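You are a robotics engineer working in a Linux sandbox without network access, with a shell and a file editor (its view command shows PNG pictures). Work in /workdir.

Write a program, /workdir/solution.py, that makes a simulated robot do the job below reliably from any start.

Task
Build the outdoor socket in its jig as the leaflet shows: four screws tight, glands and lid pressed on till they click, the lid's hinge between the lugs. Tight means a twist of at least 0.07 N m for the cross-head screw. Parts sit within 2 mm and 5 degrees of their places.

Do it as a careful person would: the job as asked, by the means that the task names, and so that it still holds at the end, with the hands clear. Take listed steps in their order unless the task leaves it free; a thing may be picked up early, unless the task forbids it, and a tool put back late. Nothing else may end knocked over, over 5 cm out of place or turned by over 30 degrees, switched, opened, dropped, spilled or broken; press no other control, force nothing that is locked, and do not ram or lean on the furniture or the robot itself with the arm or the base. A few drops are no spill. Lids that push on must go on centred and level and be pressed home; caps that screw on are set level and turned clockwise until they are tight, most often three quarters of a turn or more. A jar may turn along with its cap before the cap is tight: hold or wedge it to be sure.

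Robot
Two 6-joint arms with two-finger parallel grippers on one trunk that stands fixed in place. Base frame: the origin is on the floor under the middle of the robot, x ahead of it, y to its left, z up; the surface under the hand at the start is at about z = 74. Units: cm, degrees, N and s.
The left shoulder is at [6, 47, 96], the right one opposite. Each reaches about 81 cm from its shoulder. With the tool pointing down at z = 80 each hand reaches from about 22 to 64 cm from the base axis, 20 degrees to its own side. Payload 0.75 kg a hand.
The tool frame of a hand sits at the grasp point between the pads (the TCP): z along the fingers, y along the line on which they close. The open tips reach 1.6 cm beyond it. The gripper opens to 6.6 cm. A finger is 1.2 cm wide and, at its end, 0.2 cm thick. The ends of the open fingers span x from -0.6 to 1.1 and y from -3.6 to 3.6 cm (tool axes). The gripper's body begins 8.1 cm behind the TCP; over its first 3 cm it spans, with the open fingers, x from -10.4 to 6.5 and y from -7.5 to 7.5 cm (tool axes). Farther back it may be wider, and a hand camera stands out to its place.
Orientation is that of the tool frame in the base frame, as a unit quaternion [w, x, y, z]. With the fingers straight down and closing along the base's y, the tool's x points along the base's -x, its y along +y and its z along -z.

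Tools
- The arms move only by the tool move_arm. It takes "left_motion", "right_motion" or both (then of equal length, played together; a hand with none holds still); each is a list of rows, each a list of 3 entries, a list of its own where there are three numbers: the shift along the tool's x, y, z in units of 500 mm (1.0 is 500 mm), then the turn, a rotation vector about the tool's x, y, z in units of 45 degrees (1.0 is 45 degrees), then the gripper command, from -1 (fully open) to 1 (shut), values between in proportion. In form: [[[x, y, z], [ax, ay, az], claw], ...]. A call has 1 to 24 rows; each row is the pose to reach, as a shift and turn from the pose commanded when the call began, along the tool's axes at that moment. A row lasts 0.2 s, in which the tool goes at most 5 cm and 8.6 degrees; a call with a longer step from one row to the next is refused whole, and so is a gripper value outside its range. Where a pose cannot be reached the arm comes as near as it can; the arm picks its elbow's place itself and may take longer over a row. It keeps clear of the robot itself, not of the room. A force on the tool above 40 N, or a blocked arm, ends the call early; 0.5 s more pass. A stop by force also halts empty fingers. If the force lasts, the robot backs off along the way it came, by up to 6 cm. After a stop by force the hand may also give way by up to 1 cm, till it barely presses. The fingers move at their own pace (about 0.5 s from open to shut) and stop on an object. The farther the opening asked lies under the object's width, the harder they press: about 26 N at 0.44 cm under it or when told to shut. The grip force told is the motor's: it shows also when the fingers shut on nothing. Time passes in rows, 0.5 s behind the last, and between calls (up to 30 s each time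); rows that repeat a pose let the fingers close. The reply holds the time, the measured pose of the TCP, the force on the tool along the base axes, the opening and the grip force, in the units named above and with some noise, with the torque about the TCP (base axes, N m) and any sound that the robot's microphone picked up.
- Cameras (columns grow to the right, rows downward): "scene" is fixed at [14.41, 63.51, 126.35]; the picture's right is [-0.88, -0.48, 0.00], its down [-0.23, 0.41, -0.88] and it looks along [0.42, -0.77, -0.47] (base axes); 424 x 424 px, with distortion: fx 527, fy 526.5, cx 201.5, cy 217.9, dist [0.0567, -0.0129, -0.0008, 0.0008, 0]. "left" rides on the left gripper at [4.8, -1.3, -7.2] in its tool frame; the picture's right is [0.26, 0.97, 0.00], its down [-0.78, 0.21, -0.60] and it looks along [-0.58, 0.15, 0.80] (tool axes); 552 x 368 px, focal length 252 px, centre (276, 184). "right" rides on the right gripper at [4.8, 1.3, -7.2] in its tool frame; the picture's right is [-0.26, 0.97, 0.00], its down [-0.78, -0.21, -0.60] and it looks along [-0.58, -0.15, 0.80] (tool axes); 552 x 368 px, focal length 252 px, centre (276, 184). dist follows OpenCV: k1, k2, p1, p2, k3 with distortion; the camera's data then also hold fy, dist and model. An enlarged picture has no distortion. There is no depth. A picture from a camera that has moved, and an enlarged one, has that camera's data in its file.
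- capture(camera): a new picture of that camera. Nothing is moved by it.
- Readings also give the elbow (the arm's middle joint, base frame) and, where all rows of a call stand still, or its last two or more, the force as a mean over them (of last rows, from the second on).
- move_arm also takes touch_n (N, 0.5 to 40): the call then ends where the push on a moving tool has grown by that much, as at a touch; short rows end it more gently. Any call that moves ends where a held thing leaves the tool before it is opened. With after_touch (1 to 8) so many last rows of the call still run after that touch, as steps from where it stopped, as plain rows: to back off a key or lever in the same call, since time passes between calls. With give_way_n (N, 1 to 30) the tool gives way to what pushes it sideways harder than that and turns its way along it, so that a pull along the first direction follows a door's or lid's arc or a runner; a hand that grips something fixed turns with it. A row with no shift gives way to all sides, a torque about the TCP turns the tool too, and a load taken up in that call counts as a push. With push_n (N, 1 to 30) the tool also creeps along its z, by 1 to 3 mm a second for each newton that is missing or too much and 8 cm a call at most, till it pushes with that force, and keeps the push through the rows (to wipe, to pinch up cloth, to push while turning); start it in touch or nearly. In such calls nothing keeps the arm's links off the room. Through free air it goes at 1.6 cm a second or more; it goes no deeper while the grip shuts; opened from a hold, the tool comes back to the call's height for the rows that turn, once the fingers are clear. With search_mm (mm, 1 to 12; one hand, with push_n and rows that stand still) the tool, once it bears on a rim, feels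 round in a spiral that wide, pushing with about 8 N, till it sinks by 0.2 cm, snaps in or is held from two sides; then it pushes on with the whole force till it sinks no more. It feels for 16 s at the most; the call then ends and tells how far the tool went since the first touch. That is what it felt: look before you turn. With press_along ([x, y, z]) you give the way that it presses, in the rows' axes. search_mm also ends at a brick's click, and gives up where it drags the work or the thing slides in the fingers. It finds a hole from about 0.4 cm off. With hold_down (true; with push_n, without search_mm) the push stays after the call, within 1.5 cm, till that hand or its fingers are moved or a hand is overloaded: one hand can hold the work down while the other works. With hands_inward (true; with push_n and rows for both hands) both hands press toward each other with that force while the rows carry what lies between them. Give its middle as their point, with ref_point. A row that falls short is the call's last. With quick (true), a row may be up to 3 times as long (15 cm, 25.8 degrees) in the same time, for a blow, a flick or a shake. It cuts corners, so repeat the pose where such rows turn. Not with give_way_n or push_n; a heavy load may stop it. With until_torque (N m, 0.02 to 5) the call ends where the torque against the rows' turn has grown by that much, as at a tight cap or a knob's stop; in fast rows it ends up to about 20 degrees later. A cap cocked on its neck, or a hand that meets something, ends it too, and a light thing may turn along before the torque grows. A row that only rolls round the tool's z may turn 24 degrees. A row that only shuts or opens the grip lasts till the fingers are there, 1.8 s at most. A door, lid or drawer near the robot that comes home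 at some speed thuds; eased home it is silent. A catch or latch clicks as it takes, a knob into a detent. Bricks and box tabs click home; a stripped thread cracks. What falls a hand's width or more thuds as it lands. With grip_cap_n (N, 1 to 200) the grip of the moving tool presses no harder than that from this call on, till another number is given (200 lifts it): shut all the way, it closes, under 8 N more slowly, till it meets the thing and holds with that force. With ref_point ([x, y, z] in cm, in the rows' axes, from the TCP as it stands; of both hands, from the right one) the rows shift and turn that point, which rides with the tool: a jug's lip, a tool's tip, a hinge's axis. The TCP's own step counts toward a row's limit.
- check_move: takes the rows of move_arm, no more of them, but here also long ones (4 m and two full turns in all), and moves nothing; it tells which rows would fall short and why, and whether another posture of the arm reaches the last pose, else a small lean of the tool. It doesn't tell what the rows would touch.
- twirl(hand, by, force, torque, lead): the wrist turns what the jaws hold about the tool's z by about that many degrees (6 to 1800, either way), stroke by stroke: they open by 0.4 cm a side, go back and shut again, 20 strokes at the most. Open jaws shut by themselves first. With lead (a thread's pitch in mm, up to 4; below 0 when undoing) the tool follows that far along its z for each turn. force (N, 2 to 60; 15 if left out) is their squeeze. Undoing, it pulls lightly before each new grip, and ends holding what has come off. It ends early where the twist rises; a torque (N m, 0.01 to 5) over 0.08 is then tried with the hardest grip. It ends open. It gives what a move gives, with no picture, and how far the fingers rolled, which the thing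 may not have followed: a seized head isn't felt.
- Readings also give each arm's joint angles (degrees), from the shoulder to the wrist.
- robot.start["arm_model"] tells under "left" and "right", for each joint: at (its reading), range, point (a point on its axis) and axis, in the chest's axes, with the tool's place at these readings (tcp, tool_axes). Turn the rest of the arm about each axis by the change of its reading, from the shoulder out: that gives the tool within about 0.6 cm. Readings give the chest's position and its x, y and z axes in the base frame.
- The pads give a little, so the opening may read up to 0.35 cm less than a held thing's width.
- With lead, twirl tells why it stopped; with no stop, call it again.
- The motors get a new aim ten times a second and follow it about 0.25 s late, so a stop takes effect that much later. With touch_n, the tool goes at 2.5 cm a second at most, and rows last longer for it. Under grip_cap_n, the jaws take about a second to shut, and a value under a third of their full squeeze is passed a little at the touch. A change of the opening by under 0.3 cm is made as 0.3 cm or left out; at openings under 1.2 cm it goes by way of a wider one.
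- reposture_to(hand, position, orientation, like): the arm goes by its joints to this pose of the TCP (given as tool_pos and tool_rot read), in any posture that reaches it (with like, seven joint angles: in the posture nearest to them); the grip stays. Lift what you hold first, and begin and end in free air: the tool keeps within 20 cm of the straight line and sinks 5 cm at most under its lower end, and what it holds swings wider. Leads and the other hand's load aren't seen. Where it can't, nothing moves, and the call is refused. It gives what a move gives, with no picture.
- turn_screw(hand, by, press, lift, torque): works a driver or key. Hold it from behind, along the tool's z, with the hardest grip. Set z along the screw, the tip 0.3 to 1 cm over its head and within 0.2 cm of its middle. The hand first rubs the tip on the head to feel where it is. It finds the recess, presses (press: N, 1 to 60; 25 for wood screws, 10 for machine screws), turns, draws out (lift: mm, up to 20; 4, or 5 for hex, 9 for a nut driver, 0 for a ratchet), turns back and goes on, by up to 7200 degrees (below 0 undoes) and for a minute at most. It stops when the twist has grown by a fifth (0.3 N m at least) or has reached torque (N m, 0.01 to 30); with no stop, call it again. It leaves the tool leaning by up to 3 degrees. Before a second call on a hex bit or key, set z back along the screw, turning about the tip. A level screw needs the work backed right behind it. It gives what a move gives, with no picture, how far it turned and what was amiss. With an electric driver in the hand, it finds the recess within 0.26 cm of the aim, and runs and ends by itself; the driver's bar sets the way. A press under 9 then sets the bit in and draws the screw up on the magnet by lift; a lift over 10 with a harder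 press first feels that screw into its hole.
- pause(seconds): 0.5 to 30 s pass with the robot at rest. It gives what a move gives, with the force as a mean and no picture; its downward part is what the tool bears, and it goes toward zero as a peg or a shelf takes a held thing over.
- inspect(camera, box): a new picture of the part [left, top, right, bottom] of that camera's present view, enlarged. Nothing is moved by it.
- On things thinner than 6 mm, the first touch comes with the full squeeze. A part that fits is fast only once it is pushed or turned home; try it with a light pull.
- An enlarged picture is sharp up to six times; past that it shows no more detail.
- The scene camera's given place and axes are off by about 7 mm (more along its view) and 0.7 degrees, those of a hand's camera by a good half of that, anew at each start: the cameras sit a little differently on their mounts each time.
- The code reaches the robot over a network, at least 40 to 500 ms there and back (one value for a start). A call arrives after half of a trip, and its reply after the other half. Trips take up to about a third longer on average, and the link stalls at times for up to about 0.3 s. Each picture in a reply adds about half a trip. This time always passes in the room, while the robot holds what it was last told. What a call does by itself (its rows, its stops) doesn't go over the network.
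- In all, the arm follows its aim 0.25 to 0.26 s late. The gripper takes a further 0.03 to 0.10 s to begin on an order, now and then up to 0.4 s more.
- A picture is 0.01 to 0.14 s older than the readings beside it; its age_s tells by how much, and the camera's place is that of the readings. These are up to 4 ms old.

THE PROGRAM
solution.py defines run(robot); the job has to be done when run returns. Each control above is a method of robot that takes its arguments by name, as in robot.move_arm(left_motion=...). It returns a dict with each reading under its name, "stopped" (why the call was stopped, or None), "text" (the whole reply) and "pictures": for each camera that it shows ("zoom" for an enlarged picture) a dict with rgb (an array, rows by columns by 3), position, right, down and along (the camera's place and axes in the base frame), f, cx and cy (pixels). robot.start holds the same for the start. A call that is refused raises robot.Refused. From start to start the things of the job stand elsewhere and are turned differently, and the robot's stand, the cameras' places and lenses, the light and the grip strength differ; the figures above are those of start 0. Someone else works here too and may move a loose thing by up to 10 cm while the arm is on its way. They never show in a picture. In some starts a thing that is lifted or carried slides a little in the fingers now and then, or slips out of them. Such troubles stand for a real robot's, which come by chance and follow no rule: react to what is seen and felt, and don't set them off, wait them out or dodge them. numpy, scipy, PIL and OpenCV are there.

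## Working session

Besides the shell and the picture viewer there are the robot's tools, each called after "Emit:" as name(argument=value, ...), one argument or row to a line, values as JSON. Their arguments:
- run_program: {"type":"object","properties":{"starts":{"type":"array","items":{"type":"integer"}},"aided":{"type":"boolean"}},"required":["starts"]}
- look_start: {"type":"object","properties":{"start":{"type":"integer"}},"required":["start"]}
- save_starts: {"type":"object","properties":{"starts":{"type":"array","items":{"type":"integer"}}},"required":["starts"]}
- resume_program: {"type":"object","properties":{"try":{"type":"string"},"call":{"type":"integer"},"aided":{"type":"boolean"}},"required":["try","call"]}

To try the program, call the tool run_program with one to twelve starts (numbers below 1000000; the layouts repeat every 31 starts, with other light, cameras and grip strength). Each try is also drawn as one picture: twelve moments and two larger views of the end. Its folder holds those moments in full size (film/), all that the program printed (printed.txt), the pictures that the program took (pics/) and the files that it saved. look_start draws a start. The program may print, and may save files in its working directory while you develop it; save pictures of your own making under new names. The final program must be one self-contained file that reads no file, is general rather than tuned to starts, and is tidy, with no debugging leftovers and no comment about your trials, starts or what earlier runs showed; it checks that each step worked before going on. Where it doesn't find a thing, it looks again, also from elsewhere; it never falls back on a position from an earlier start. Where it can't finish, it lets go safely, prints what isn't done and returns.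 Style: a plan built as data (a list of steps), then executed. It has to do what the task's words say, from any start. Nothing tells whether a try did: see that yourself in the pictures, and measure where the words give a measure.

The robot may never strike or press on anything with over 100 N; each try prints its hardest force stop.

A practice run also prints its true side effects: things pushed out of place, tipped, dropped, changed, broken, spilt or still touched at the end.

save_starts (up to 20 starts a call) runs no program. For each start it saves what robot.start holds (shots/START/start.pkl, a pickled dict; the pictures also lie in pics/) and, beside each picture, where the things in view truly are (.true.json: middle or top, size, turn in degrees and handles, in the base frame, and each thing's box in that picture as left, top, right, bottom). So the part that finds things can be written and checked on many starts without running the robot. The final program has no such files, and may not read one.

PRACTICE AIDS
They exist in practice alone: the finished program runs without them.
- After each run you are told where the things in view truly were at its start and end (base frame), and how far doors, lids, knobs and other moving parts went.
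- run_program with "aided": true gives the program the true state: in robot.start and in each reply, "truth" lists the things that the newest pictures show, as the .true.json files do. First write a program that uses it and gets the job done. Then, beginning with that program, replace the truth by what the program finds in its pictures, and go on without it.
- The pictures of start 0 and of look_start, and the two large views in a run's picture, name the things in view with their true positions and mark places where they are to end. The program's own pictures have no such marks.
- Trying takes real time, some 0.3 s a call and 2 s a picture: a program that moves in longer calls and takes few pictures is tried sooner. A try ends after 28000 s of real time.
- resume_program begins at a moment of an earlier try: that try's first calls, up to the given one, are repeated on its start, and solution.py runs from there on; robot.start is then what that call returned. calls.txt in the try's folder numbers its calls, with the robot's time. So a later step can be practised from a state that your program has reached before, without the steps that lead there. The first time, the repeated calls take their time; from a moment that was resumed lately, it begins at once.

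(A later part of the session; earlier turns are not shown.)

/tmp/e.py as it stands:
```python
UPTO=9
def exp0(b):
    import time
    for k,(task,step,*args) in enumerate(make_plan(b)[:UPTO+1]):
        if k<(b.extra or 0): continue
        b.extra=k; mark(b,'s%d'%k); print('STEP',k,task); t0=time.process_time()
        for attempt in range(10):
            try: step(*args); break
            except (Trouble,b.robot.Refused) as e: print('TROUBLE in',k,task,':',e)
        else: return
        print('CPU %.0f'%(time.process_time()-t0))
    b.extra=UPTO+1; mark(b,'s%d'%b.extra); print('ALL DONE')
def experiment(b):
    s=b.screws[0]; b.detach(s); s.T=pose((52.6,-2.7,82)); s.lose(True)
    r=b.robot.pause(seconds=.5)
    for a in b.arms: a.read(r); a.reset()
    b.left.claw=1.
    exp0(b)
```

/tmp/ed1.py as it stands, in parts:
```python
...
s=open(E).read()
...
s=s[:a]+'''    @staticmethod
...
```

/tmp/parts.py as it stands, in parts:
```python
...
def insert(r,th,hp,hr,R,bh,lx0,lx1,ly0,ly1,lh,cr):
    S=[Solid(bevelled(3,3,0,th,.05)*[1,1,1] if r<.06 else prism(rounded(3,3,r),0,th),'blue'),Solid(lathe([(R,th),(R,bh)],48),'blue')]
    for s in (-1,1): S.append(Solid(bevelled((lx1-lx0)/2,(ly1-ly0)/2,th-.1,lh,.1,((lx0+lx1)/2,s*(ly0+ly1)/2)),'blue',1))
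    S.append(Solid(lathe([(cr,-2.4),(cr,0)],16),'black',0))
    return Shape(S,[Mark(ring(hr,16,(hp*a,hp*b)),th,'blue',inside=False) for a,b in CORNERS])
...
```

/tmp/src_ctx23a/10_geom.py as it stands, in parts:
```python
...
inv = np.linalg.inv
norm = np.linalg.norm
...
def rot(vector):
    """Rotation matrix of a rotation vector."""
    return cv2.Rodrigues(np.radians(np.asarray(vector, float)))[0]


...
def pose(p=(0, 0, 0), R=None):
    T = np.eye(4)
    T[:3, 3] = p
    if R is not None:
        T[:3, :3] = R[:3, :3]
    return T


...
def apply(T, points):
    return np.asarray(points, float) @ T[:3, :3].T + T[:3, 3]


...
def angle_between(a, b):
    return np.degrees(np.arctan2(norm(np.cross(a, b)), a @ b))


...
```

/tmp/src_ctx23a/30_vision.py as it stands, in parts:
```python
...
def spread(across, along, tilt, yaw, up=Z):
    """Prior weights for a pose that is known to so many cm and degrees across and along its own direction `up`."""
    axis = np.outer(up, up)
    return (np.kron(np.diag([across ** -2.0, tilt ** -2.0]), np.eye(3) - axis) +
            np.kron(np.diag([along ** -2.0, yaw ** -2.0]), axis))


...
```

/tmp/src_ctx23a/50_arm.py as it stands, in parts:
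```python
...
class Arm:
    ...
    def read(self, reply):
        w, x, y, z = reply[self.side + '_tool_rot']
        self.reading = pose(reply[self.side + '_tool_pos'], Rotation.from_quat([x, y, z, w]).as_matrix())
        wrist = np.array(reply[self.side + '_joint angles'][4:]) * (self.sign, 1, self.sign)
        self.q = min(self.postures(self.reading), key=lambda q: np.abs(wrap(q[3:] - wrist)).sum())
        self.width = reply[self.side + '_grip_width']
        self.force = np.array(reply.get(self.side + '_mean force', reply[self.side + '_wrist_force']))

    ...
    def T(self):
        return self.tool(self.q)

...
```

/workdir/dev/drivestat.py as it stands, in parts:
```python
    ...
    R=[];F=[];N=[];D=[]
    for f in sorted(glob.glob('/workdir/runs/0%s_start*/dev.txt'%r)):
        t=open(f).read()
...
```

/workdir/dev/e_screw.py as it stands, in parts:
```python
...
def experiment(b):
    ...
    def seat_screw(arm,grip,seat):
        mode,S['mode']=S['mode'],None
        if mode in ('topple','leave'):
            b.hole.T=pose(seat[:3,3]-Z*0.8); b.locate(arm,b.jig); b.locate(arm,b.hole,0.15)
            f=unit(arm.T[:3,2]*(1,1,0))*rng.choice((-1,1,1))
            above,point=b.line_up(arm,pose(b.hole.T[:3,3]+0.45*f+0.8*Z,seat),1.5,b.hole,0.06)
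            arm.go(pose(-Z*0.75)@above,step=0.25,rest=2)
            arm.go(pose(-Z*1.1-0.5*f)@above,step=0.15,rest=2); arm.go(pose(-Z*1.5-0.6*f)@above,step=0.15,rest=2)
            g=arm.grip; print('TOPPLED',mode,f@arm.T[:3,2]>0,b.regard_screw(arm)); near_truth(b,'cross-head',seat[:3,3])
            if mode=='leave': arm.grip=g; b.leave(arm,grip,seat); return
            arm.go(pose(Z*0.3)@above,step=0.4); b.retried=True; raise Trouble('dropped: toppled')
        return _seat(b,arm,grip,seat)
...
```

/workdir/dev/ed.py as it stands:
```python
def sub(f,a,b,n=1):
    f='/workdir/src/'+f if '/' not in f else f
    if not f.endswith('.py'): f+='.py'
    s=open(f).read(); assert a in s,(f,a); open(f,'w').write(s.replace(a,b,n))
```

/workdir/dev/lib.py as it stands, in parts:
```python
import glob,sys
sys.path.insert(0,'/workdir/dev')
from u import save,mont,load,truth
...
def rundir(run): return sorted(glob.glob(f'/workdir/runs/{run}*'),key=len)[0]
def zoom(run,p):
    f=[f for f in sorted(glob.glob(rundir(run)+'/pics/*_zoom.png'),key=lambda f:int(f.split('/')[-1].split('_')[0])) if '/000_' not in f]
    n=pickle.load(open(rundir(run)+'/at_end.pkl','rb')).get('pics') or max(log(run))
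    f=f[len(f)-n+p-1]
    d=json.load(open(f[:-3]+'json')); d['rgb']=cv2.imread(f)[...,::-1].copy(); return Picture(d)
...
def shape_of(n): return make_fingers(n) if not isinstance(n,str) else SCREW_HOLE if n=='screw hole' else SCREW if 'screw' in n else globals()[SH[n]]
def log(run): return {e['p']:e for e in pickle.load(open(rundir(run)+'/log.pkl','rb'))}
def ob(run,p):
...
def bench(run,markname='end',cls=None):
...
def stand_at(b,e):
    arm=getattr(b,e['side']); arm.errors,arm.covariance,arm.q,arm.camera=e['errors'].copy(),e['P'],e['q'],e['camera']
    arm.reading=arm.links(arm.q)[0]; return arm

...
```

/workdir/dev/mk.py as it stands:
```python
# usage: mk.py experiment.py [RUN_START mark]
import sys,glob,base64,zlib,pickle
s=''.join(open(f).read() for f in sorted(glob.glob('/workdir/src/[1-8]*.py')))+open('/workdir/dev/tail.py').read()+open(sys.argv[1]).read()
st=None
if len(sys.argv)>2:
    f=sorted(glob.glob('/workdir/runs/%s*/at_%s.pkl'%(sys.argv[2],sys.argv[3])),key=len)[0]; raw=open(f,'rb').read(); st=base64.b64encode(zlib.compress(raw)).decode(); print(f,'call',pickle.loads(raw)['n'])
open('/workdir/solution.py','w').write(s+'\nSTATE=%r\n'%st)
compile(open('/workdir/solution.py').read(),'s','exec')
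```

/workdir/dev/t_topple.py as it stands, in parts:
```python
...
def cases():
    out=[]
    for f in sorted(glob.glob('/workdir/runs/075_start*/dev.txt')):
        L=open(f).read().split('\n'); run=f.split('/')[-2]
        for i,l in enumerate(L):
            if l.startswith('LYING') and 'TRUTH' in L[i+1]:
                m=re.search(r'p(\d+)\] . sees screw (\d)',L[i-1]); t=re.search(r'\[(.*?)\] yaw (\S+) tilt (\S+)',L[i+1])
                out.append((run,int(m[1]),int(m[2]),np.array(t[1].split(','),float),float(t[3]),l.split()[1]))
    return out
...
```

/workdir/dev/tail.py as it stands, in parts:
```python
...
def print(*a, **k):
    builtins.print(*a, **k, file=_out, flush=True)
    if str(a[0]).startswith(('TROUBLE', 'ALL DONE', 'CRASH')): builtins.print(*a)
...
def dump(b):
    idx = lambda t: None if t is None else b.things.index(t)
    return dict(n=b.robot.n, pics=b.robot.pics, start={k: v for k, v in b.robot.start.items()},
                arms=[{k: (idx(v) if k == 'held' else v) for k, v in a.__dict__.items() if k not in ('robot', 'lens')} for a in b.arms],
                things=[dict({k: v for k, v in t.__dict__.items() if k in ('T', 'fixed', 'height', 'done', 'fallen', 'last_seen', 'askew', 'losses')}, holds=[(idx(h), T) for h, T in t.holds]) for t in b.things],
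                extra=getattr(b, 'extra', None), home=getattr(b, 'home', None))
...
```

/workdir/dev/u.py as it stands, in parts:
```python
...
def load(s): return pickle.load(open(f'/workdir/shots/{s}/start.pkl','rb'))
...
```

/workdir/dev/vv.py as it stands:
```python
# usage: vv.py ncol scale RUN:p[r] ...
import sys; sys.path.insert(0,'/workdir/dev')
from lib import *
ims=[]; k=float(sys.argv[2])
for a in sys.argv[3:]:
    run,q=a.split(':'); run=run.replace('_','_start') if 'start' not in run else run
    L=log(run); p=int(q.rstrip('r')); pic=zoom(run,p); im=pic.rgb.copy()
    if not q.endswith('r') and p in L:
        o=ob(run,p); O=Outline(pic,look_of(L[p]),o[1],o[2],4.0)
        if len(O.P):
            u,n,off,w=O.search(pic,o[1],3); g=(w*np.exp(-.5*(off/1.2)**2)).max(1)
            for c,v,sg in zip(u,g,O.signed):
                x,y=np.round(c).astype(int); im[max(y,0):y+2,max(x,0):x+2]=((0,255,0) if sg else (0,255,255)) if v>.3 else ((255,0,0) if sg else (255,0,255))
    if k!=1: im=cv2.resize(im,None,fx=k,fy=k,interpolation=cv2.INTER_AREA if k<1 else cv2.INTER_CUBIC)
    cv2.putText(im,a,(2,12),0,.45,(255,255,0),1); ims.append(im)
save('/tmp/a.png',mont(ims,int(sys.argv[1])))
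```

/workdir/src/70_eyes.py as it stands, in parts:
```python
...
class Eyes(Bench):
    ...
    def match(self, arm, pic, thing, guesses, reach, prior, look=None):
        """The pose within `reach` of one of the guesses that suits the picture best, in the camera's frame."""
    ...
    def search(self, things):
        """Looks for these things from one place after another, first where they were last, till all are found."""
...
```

```bash
cd /workdir; export OMP_NUM_THREADS=1 OPENBLAS_NUM_THREADS=1; cat > dev/scr.py <<'E'
# usage: scr.py RUN STEP : the story of a screw step, with the truth
import sys,re; sys.path.insert(0,'/workdir/dev')
from lib import *
run=sys.argv[1].replace('_','_start'); L=log(run); k=sys.argv[2]
t=open(rundir(run)+'/dev.txt').read(); s=re.search(r'^STEP %s .*?(?=^STEP |\Z)'%k,t,re.S|re.M).group(0).split('\n')
def tr(p):
    e=L.get(p)
    if not e: return ''
    W=(e['cam']@e['T'])[:3,3]; c=[t for t in e['truth'] or [] if 'cross-head' in t['name']]
    if not c: return ''
    t=min(c,key=lambda t:norm(np.subtract(t['centre'],W))); return 'TRUE %s tilt %s est %.0f'%(t['centre'],t.get('tilt'),angle_between((e['cam']@e['T'])[:3,2],Z))
last=None
for i,l in enumerate(s):
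    m=re.search(r'p(\d+)\] \w sees screw \d ([\d.]+) n(\d+) reach ([\d.]+)',l)
    if m:
        p=int(m.group(1)); nxt=re.search(r'p(\d+)\]',s[i+1]); last=p
        if m.group(4)!='1.3' and not(nxt and int(nxt.group(1))==p) and 'swing' not in s[i+1]: print(l[:46],tr(p))
    elif 'swing' in l: print(l,'p',last,tr(last).split('est')[0])
    elif re.search('plan|pick|TROUBLE|STOPPED|misfit|clearing|STEP',l): print(l[:150].replace('array',''))
    elif ('feel' in l or 'wriggle' in l) and s[i+1].split()[:1]!=l.split()[:1]: print(l[:100])
E
python3 dev/scr.py 084_324 9
```

```text
STEP 9 stand screw 1 in its hole
[566] plan ('screw 1', (False,), 'left', 44, ([ 0. ,  0. , -0.4]), 'n', ([52.62, -2.72]), 60, ([ 0.18, -0.67, -0.72]), True)
  [570 p74] l sees screw 1 0.61 n155 reach 1.5 TRUE [28.1, 30.5, 75.0] tilt 0 est 2
  [572 p75] l sees screw 1 0.63 n214 reach 0.5 TRUE [28.1, 30.5, 75.0] tilt 0 est 2
[577] pick (False, 1.6, None)
[578] plan ('screw 1', (False,), 'left', 36, ([-0. ,  0. , -0.4]), 'n', ([52.62, -2.72]), 97, ([ 0.36, -0.47, -0.81]), True)
  [582 p76] l sees screw 1 0.47 n132 reach 1.4 TRUE [27.3, 29.8, 74.3] tilt 81 est 2
  [584 p77] l sees screw 1 0.48 n203 reach 0.5 TRUE [27.3, 29.8, 74.3] tilt 81 est 6
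  [586 p78] l sees screw 1 0.47 n217 reach 0.5 TRUE [27.3, 29.8, 74.3] tilt 81 est 2
  [591 p79] l sees screw 1 0.33 n172 reach 0.8 TRUE [27.3, 29.6, 77.5] tilt 80 est 12
[591] pick (True, 0.81, ([-0.03, -0.02, -0.  , -0.05,  0.04, -0.15]))
  swing 0.74 n161 ev 64 tilt 84 p 82 TRUE [51.5, -2.0, 83.0] tilt 81 
TROUBLE in 9 stand screw 1 in its hole : screw 1 does not go into its hole
  [600 p83] l sees screw 1 0.49 n152 reach 0.8 TRUE [27.7, 29.8, 77.5] tilt 80 est 82
  [603 p84] l sees screw 1 0.55 n170 reach 0.8 TRUE [29.0, 2.3, 77.8] tilt 80 est 54
   feel left -0.48 short -0.27 [ 0.18  0.19 -0.27] [-1.6  3.2  4.8]
  [616 p85] l sees screw 1 0.49 n137 reach 1.1 TRUE [29.1, 2.7, 74.3] tilt 81 est 89
[622] plan ('screw 1', (False,), 'right', 44, ([ 0. , -0. , -0.3]), 'n', ([52.62, -2.72]), 120, ([ 0.64,  0.27, -0.72]), True)
  [632 p89] r sees screw 1 0.67 n191 reach 0.4 TRUE [29.1, 2.7, 74.3] tilt 81 est 77
   feel left -0.09 short 0.22 [0.14 0.1  0.22] [-0.5 -1.8  3.1]
[640] pick (False, 1.6, None)
[641] plan ('screw 1', (False,), 'right', 29, ([-0. , -0. , -0.4]), 'n', ([34.31,  5.31]), -30, ([ 0.34,  0.34, -0.87]), False)
[645] pick (False, 1.6, None)
[658] plan ('screw 1', (False,), 'left', 52, ([ 0. , -0. , -0.4]), 'n', ([52.62, -2.72]), 15, ([ 0.1 , -0.78, -0.62]), True)
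  [667 p99] l sees screw 1 0.60 n195 reach 0.4 TRUE [29.9, 5.6, 74.3] tilt 81 est 77
  [669 p100] l sees screw 1 0.57 n195 reach 0. TRUE [29.9, 5.6, 74.3] tilt 81 est 77
   feel left 0.04 short 0.06 [ 0.09 -0.01  0.06] [ 5.4 -7.3  5.9]
  [678 p101] l sees screw 1 0.47 n141 reach 0. TRUE [29.8, 6.0, 77.2] tilt 82 est 75
[678] pick (True, 0.76, ([ 0.01,  0.06, -0.06,  0.14,  0.19, -0.1 ]))
  swing 0.97 n167 ev 103 tilt 32 p 104 TRUE [52.3, -3.0, 83.3] tilt 1 
TROUBLE in 9 stand screw 1 in its hole : screw 1 does not go into its hole
  [687 p105] l sees screw 1 0.47 n126 reach 0. TRUE [29.8, 6.0, 77.0] tilt 82 est 129
  [690 p106] l sees screw 1 0.53 n154 reach 0. TRUE [29.1, 2.9, 77.6] tilt 49 est 64
   feel left -0.06 short 0.19 [-0.06 -0.22  0.19] [-0.7 -1.   1.6]
  [697] STOPPED stopped in row 3 (left hand): the held thing left the tool; the commanded pose is now the measured one
TROUBLE in 9 stand screw 1 in its hole : the screw 1 slipped out of the fingers
[708] plan ('screw 1', (False,), 'right', 44, ([ 0. ,  0. , -0.3]), 'n', ([52.62, -2.72]), 120, ([ 0.64,  0.27, -0.72]), True)
  [717 p114] r sees screw 1 0.69 n188 reach 0. TRUE [28.9, 2.9, 74.3] tilt 81 est 77
  [719 p115] r sees screw 1 0.72 n190 reach 0. TRUE [28.9, 2.9, 74.3] tilt 81 est 77
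   feel left -0.01 short 0.20 [ 0.09 -0.05  0.2 ] [-1.  -2.4  3.3]
  [727] STOPPED stopped in row 4 (right hand): the held thing left the tool; the commanded pose is now the measured one
TROUBLE in 9 stand screw 1 in its hole : the screw 1 slipped out of the fingers
[735] plan ('screw 1', (False,), 'left', 52, ([ 0. ,  0. , -0.4]), 'n', ([52.62, -2.72]), 0, ([ 0.1 , -0.78, -0.62]), True)
  [745 p121] l sees screw 1 0.61 n201 reach 0. TRUE [29.0, 4.9, 74.3] tilt 81 est 78
  [747 p122] l sees screw 1 0.60 n199 reach 0. TRUE [29.0, 4.9, 74.3] tilt 81 est 76
   feel left -0.19 short 0.07 [-0.05 -0.11  0.07] [-0.5  1.1  3.9]
  [758 p123] l sees screw 1 0.36 n157 reach 0. TRUE [28.8, 5.1, 77.4] tilt 98 est 73
[758] pick (True, 0.81, ([-0.01,  0.06, -0.09,  0.1 , -0.16, -0.34]))
  swing 0.79 n171 ev 75 tilt 17 p 126 TRUE [52.5, -2.4, 83.4] tilt 16 
  [765 p127] l sees screw 1 0.80 n133 reach 0. TRUE [52.5, -2.4, 83.3] tilt 16 est 18
  [766 p128] l sees screw 1 0.82 n133 reach 0. TRUE [52.5, -2.4, 83.3] tilt 16 est 18
  [773 p130] l sees screw 1 0.86 n134 reach 0. TRUE [52.6, -2.5, 82.4] tilt 2 est 2
  [781 p132] l sees screw 1 0.89 n133 reach 0. TRUE [52.6, -2.4, 82.4] tilt 2 est 1
   feel left -0.21 short 0.07 [ 0.   -0.2   0.07] [ 1.8 -1.3  0.6]
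  swing 0.65 n95 ev 29 tilt 22 p 134 TRUE [52.6, -2.6, 80.9] tilt 1 
  [795 p136] l sees screw 1 0.64 n132 reach 0. TRUE [52.6, -2.7, 80.8] tilt 0 est 3
  misfit screw 1 [ 0.    0.03 -0.06 -2.44  2.09  1.43]
```

```bash
cd /workdir; export OMP_NUM_THREADS=1 OPENBLAS_NUM_THREADS=1; cat > /tmp/q.py <<'E'
import sys; sys.path.insert(0,'/workdir/dev')
from lib import *
L=log('084_start324'); last=None
for p,e in sorted(L.items()):
    s=[(t['centre'],t.get('tilt')) for t in (e.get('truth') or []) if 'cross-head' in t['name'] and t['centre'][1]>-14]
    if s!=last: print(p,e['side'],s)
    last=s
    if p>80: break
E
python3 /tmp/q.py; python3 dev/vv.py 3 0.8 084_324:74 084_324:76 084_324:79 084_324:101 084_324:104 084_324:123; grep -n "sound\|thud" runs/084_start324/dev.txt | head -5; sed -n 478,490p runs/082_start324/calls.txt | cut -c1-150
```

```text
1 right []
73 left [([28.1, 30.5, 75.0], 0)]
76 left [([27.3, 29.8, 74.3], 81)]
79 left [([27.3, 29.6, 77.5], 80)]
80 left [([51.5, -2.0, 83.1], 81)]
28:  [469]  heard: thud
478 891.2 s move_arm
479 894.0 s move_arm
480 896.7 s move_arm
481 899.5 s move_arm
482 899.9 s inspect
483 900.5 s inspect
484 902.8 s move_arm
485 903.1 s capture
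486 903.6 s check_move
487 907.5 s move_arm
488 911.1 s move_arm
489 911.5 s check_move
490 914.9 s move_arm
```

View /tmp/a.png

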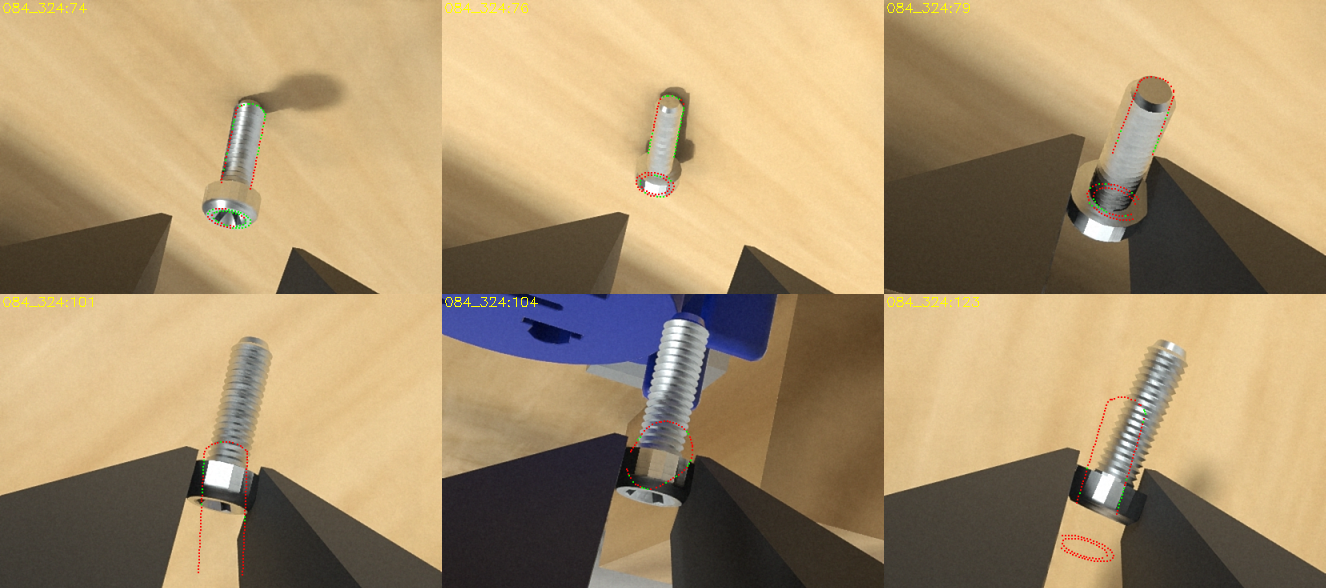

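```bash
cd /workdir; export OMP_NUM_THREADS=1 OPENBLAS_NUM_THREADS=1; cat > /tmp/q.py <<'E'
import sys,re; sys.path.insert(0,'/workdir/dev')
from lib import *
part=int(sys.argv[1]); out=[]; jobs=[]
for f in sorted(glob.glob('/workdir/runs/0[678][0-9]_start*/dev.txt'))[::-1]:
    run=f.split('/')[-2]; t=open(f).read()
    if int(run[:3])<66 or 'STEP' not in t: continue
    trouble=len(re.findall(r"plan \('screw",t))>4 or int(run[:3])>=83
    if not trouble: continue
    try: E=pickle.load(open(rundir(run)+'/log.pkl','rb'))
    except Exception: continue
    by={}
    for e in E:
        if re.match(r'screw \d',e['name']) and not isinstance(e['others'][0][0],str) and e['others'][0][0]<1.0: by.setdefault(e['p'],[]).append(e)
    prev=None
    for p,es in by.items():
        e=es[6] if len(es)==13 else es[0]
        W=(e['cam']@e['T'])[:3,3]; c=[t for t in e['truth'] or [] if 'cross-head' in t['name']]
        if not c: continue
        t=min(c,key=lambda t:norm(np.subtract(t['centre'],W)))
        if norm(np.subtract(t['centre'],W))>2.5 or t['centre'][2]<82 or t['centre'][2]>84.5: continue
        g=angle_between(e['guesses'][0][:3,2],Z); key=(e['name'],round(t['tilt']/8),round(g/8),round(angle_between(e['cam'][:3,2],Z)/8))
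        if key==prev: continue
        prev=key; jobs.append((run,p,e,t['tilt'],len(es)))
print(len(jobs)); t0=time.time()
B={}
for run,p,e,tilt,n in jobs[part::2]:
    if time.time()-t0>200: break
    try:
        b=B.get(run) or B.setdefault(run,bench(run,'end')); pic=zoom(run,p)
    except Exception as x: continue
    screw=b.screws[int(e['name'][-1])-1]; arm=stand_at(b,e); arm.width=e['others'][0][0]
    for a in b.arms: a.held=None
    arm.held=screw; T=e['guesses'][0]; arm.grip=inv(arm.T)@T
    b.around=lambda *a,e=e:[(shape_of(n),T) for n,T in e['others']]
    head = apply(T, -0.2 * Z); R=[]
    for angle in range(-90,91,15):
        f=b.match(arm,pic,screw,[pose(head, rot(arm.T[:3, 1] * angle)) @ pose(-head) @ T],0.25,spread(0.12, 0.12, 6, 6))
        W=arm.T@arm.camera@f.T
        R.append((angle,f.evidence,f.score,f.count,angle_between(W[:3,2],Z),angle_between(W[:3,2],T[:3,2]),norm(apply(W,-.2*Z)-head)))
    out.append((run,p,tilt,angle_between(T[:3,2],Z),angle_between(arm.T[:3,2],-Z),n,np.array(R)))
pickle.dump(out,open('/tmp/sw%d.pkl'%part,'wb')); print(len(out))
E
python3 /tmp/q.py 0 & python3 /tmp/q.py 1; wait; cat > /tmp/r.py <<'E'
import pickle,numpy as np
D=pickle.load(open('/tmp/sw0.pkl','rb'))+pickle.load(open('/tmp/sw1.pkl','rb'))
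for run,p,tilt,g,lean,n,R in sorted(D,key=lambda d:d[4]):
    k=R[:,1].argmax()
    if abs(R[k,4]-tilt)>10 or tilt>15: print(run,p,'true',tilt,'guess %.0f lean %.0f'%(g,lean),n,'best %.0f ev %.0f s %.2f n%d head %.2f| zero %.0f ev %.0f s %.2f n%d head %.2f'%(R[k,4],*R[k,1:4],R[k,6],R[6,4],*R[6,1:4],R[6,6]))
E
python3 /tmp/r.py
```

```text
168
84
168
84
082_start326 249 true 20 guess 22 lean 0 2 best 22 ev 69 s 0.75 n171 head 0.12| zero 25 ev 39 s 0.54 n210 head 0.17
082_start326 254 true 37 guess 0 lean 19 2 best 37 ev 61 s 0.73 n160 head 0.13| zero 5 ev 29 s 0.47 n236 head 0.18
082_start326 256 true 62 guess 0 lean 19 13 best 62 ev 86 s 0.98 n137 head 0.15| zero 3 ev 31 s 0.53 n169 head 0.23
082_start326 252 true 37 guess 1 lean 20 2 best 40 ev 61 s 0.73 n159 head 0.14| zero 9 ev 22 s 0.46 n205 head 0.24
082_start326 263 true 82 guess 1 lean 20 13 best 20 ev 54 s 0.81 n116 head 0.20| zero 20 ev 53 s 0.80 n118 head 0.20
084_start324 82 true 81 guess 2 lean 34 13 best 84 ev 64 s 0.74 n161 head 0.77| zero 8 ev 47 s 0.57 n214 head 0.30
072_start194 219 true 16 guess 2 lean 36 1 best 9 ev 58 s 0.61 n223 head 0.19| zero 9 ev 58 s 0.61 n223 head 0.19
075_start234 195 true 17 guess 2 lean 37 13 best 6 ev 89 s 0.76 n219 head 0.09| zero 6 ev 89 s 0.76 n219 head 0.09
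077_start273 203 true 1 guess 1 lean 43 1 best 42 ev 81 s 0.89 n153 head 0.22| zero 4 ev 76 s 0.84 n155 head 0.12
072_start196 177 true 1 guess 0 lean 44 1 best 12 ev 65 s 0.65 n214 head 0.18| zero 3 ev 53 s 0.78 n123 head 0.14
080_start308 297 true 17 guess 0 lean 44 2 best 18 ev 89 s 0.78 n204 head 0.37| zero 17 ev 62 s 0.94 n105 head 0.13
075_start223 178 true 3 guess 21 lean 45 1 best 14 ev 97 s 0.77 n232 head 0.19| zero 14 ev 97 s 0.77 n232 head 0.19
080_start308 299 true 3 guess 0 lean 47 1 best 14 ev 69 s 0.69 n203 head 0.28| zero 1 ev 58 s 0.92 n107 head 0.02
073_start212 166 true 18 guess 17 lean 49 1 best 16 ev 86 s 0.79 n197 head 0.13| zero 16 ev 66 s 0.91 n118 head 0.23
075_start234 219 true 4 guess 0 lean 51 1 best 50 ev 65 s 0.73 n169 head 0.26| zero 4 ev 64 s 0.90 n127 head 0.19
077_start213 285 true 0 guess 0 lean 52 1 best 12 ev 59 s 0.68 n174 head 0.14| zero 1 ev 39 s 0.74 n108 head 0.05
084_start324 104 true 1 guess 0 lean 52 13 best 32 ev 103 s 0.97 n167 head 0.44| zero 2 ev 81 s 0.95 n135 head 0.19
084_start324 126 true 16 guess 0 lean 52 13 best 17 ev 75 s 0.79 n171 head 0.33| zero 9 ev 72 s 0.88 n136 head 0.31
084_start324 127 true 16 guess 17 lean 52 1 best 45 ev 70 s 0.82 n149 head 0.20| zero 14 ev 65 s 0.86 n127 head 0.07
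075_start223 171 true 6 guess 8 lean 52 1 best 17 ev 86 s 0.75 n218 head 0.23| zero 4 ev 69 s 0.90 n124 head 0.04
082_start326 283 true 38 guess 0 lean 52 1 best 29 ev 80 s 0.86 n153 head 0.33| zero 6 ev 71 s 0.91 n123 head 0.13
073_start212 171 true 0 guess 0 lean 52 1 best 11 ev 95 s 0.82 n201 head 0.15| zero 2 ev 77 s 0.96 n126 head 0.04
082_start326 305 true 70 guess 0 lean 53 1 best 12 ev 49 s 0.76 n121 head 0.26| zero 7 ev 48 s 0.77 n114 head 0.19
082_start326 289 true 61 guess 1 lean 53 13 best 46 ev 72 s 0.78 n163 head 0.27| zero 11 ev 59 s 0.80 n144 head 0.43
082_start326 287 true 36 guess 0 lean 54 1 best 30 ev 75 s 0.84 n153 head 0.42| zero 5 ev 69 s 0.89 n127 head 0.11
082_start326 314 true 66 guess 1 lean 60 2 best 30 ev 31 s 0.54 n152 head 0.56| zero 4 ev 16 s 0.58 n100 head 0.07
```

```bash
cd /workdir; export OMP_NUM_THREADS=1 OPENBLAS_NUM_THREADS=1; python3 - <<'E'
import sys; sys.path.insert(0,'dev')
from ed import sub
sub('70_eyes',"""        fit = max((self.match(arm, pic, screw, [swung], 0.25, spread(0.12, 0.12, 6, 6)) for swung in swings),
                  key=lambda f: f.evidence)
""","""        fits = [self.match(arm, pic, screw, [swung], 0.25, spread(0.12, 0.12, 6, 6)) for swung in swings]
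        fit = max(fits, key=lambda f: f.evidence * (1.3 if f is fits[len(fits) // 2] else 1))
""")
E
cat dev/stress.py
```

```text
# drops parts on purpose, to try the recovery.  Header: SEED, MOST, ODDS, LATE (share of drops that come over the seat), UPTO, CAP
class Capped(Exception): pass
def experiment(b):
    import time,traceback,collections
    rng=np.random.default_rng(int(abs(b.robot.start['left_wrist_force'][0])*1000+b.robot.start['left_tool_pos'][0]*100+b.robot.start['right_tool_pos'][2]*1e4)+SEED)
    drops=collections.Counter(); _send=Arm.send; _pick=Hands.pick; _bring=Job.bring; began=[0]
    kind=lambda part: part.name.split()[-1] if 'screw' not in part.name else 'screw'
    def pick(self,arm,part,grip):
        arm.fuse=None
        r=_pick(self,arm,part,grip)
        if r and drops[part.name]<MOST and rng.random()<ODDS.get(kind(part),0):
            arm.fuse=int(rng.integers(0,22))
        return r
    def drop(self,aims,k,**o):
        part,claw,self.fuse=self.held,self.claw,None; drops[part.name]+=1
        _send(self,aims[:k+1],0)
        self.held=None; self.claw=float(np.clip(1-2*(self.width+0.7)/OPEN,-1,1))
        print('DROP',part.name,(self.T@self.grip)[:3,3])
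        _send(self,aims[k:k+4],1); self.claw=claw; _send(self,[self.aim],3)
        part.T=self.T@self.grip; part.lose(True); raise Slipped('dropped '+part.name)
    def bring(self,part):
        arm,grip,seat=r=_bring(self,part)
        if drops[part.name]<MOST and rng.random()<LATE.get(kind(part),0):
            d=SPREAD.get(kind(part),3); T=pose(np.r_[rng.uniform(-d,d,2),rng.uniform(1.5,4)])@arm.T@arm.grip@turned(rng.uniform(-1,1,3)*(10,10,20))@inv(arm.grip)
            if arm.solve(T,arm.q) is not None: arm.go(T,rest=2)
            drop(arm,[arm.aim]*4,0)
        return r
    def send(self,aims,rest=1,**o):
        if b.robot.n-began[0]>CAP: raise Capped()
        if self.held and self.held is not b.driver and getattr(self,'fuse',None) is not None and len(aims)>1:
            if self.fuse<len(aims): drop(self,aims,self.fuse)
            self.fuse-=len(aims)
        return _send(self,aims,rest,**o)
    Arm.send=send; Hands.pick=pick; Job.bring=bring
    for k,(task,step,*args) in enumerate(make_plan(b)):
        if k<(b.extra or 0) or 13<=k<=17 or k>UPTO: continue
        b.extra=k; mark(b,'s%d'%k); print('STEP',k,task); t0=time.process_time(); began[0]=b.robot.n
        for attempt in range(7):
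            try: step(*args); break
            except (Trouble,b.robot.Refused) as e: print('TROUBLE in' if 'dropped' not in str(e) else 'trouble in',k,task,':',e)
            except Capped: print('TROUBLE: capped in',k); return
            if time.process_time()-t0>CAP*1.5: print('TROUBLE: slow in',k); return
        else: print('TROUBLE: gave up; drops',sum(drops.values())); return
        print('CPU %.0f'%(time.process_time()-t0))
    print('ALL DONE; drops',sum(drops.values()))
```

```bash
cd /workdir; export OMP_NUM_THREADS=1 OPENBLAS_NUM_THREADS=1; sed -i 's/range(7)/range(10)/' dev/stress.py; (echo "SEED=1; MOST=1; ODDS=dict(screw=.15); LATE=dict(screw=.5); SPREAD=dict(screw=4); UPTO=12; CAP=520"; cat dev/stress.py) > /tmp/e.py; python3 dev/mk.py /tmp/e.py
```

```text
(no output)
```

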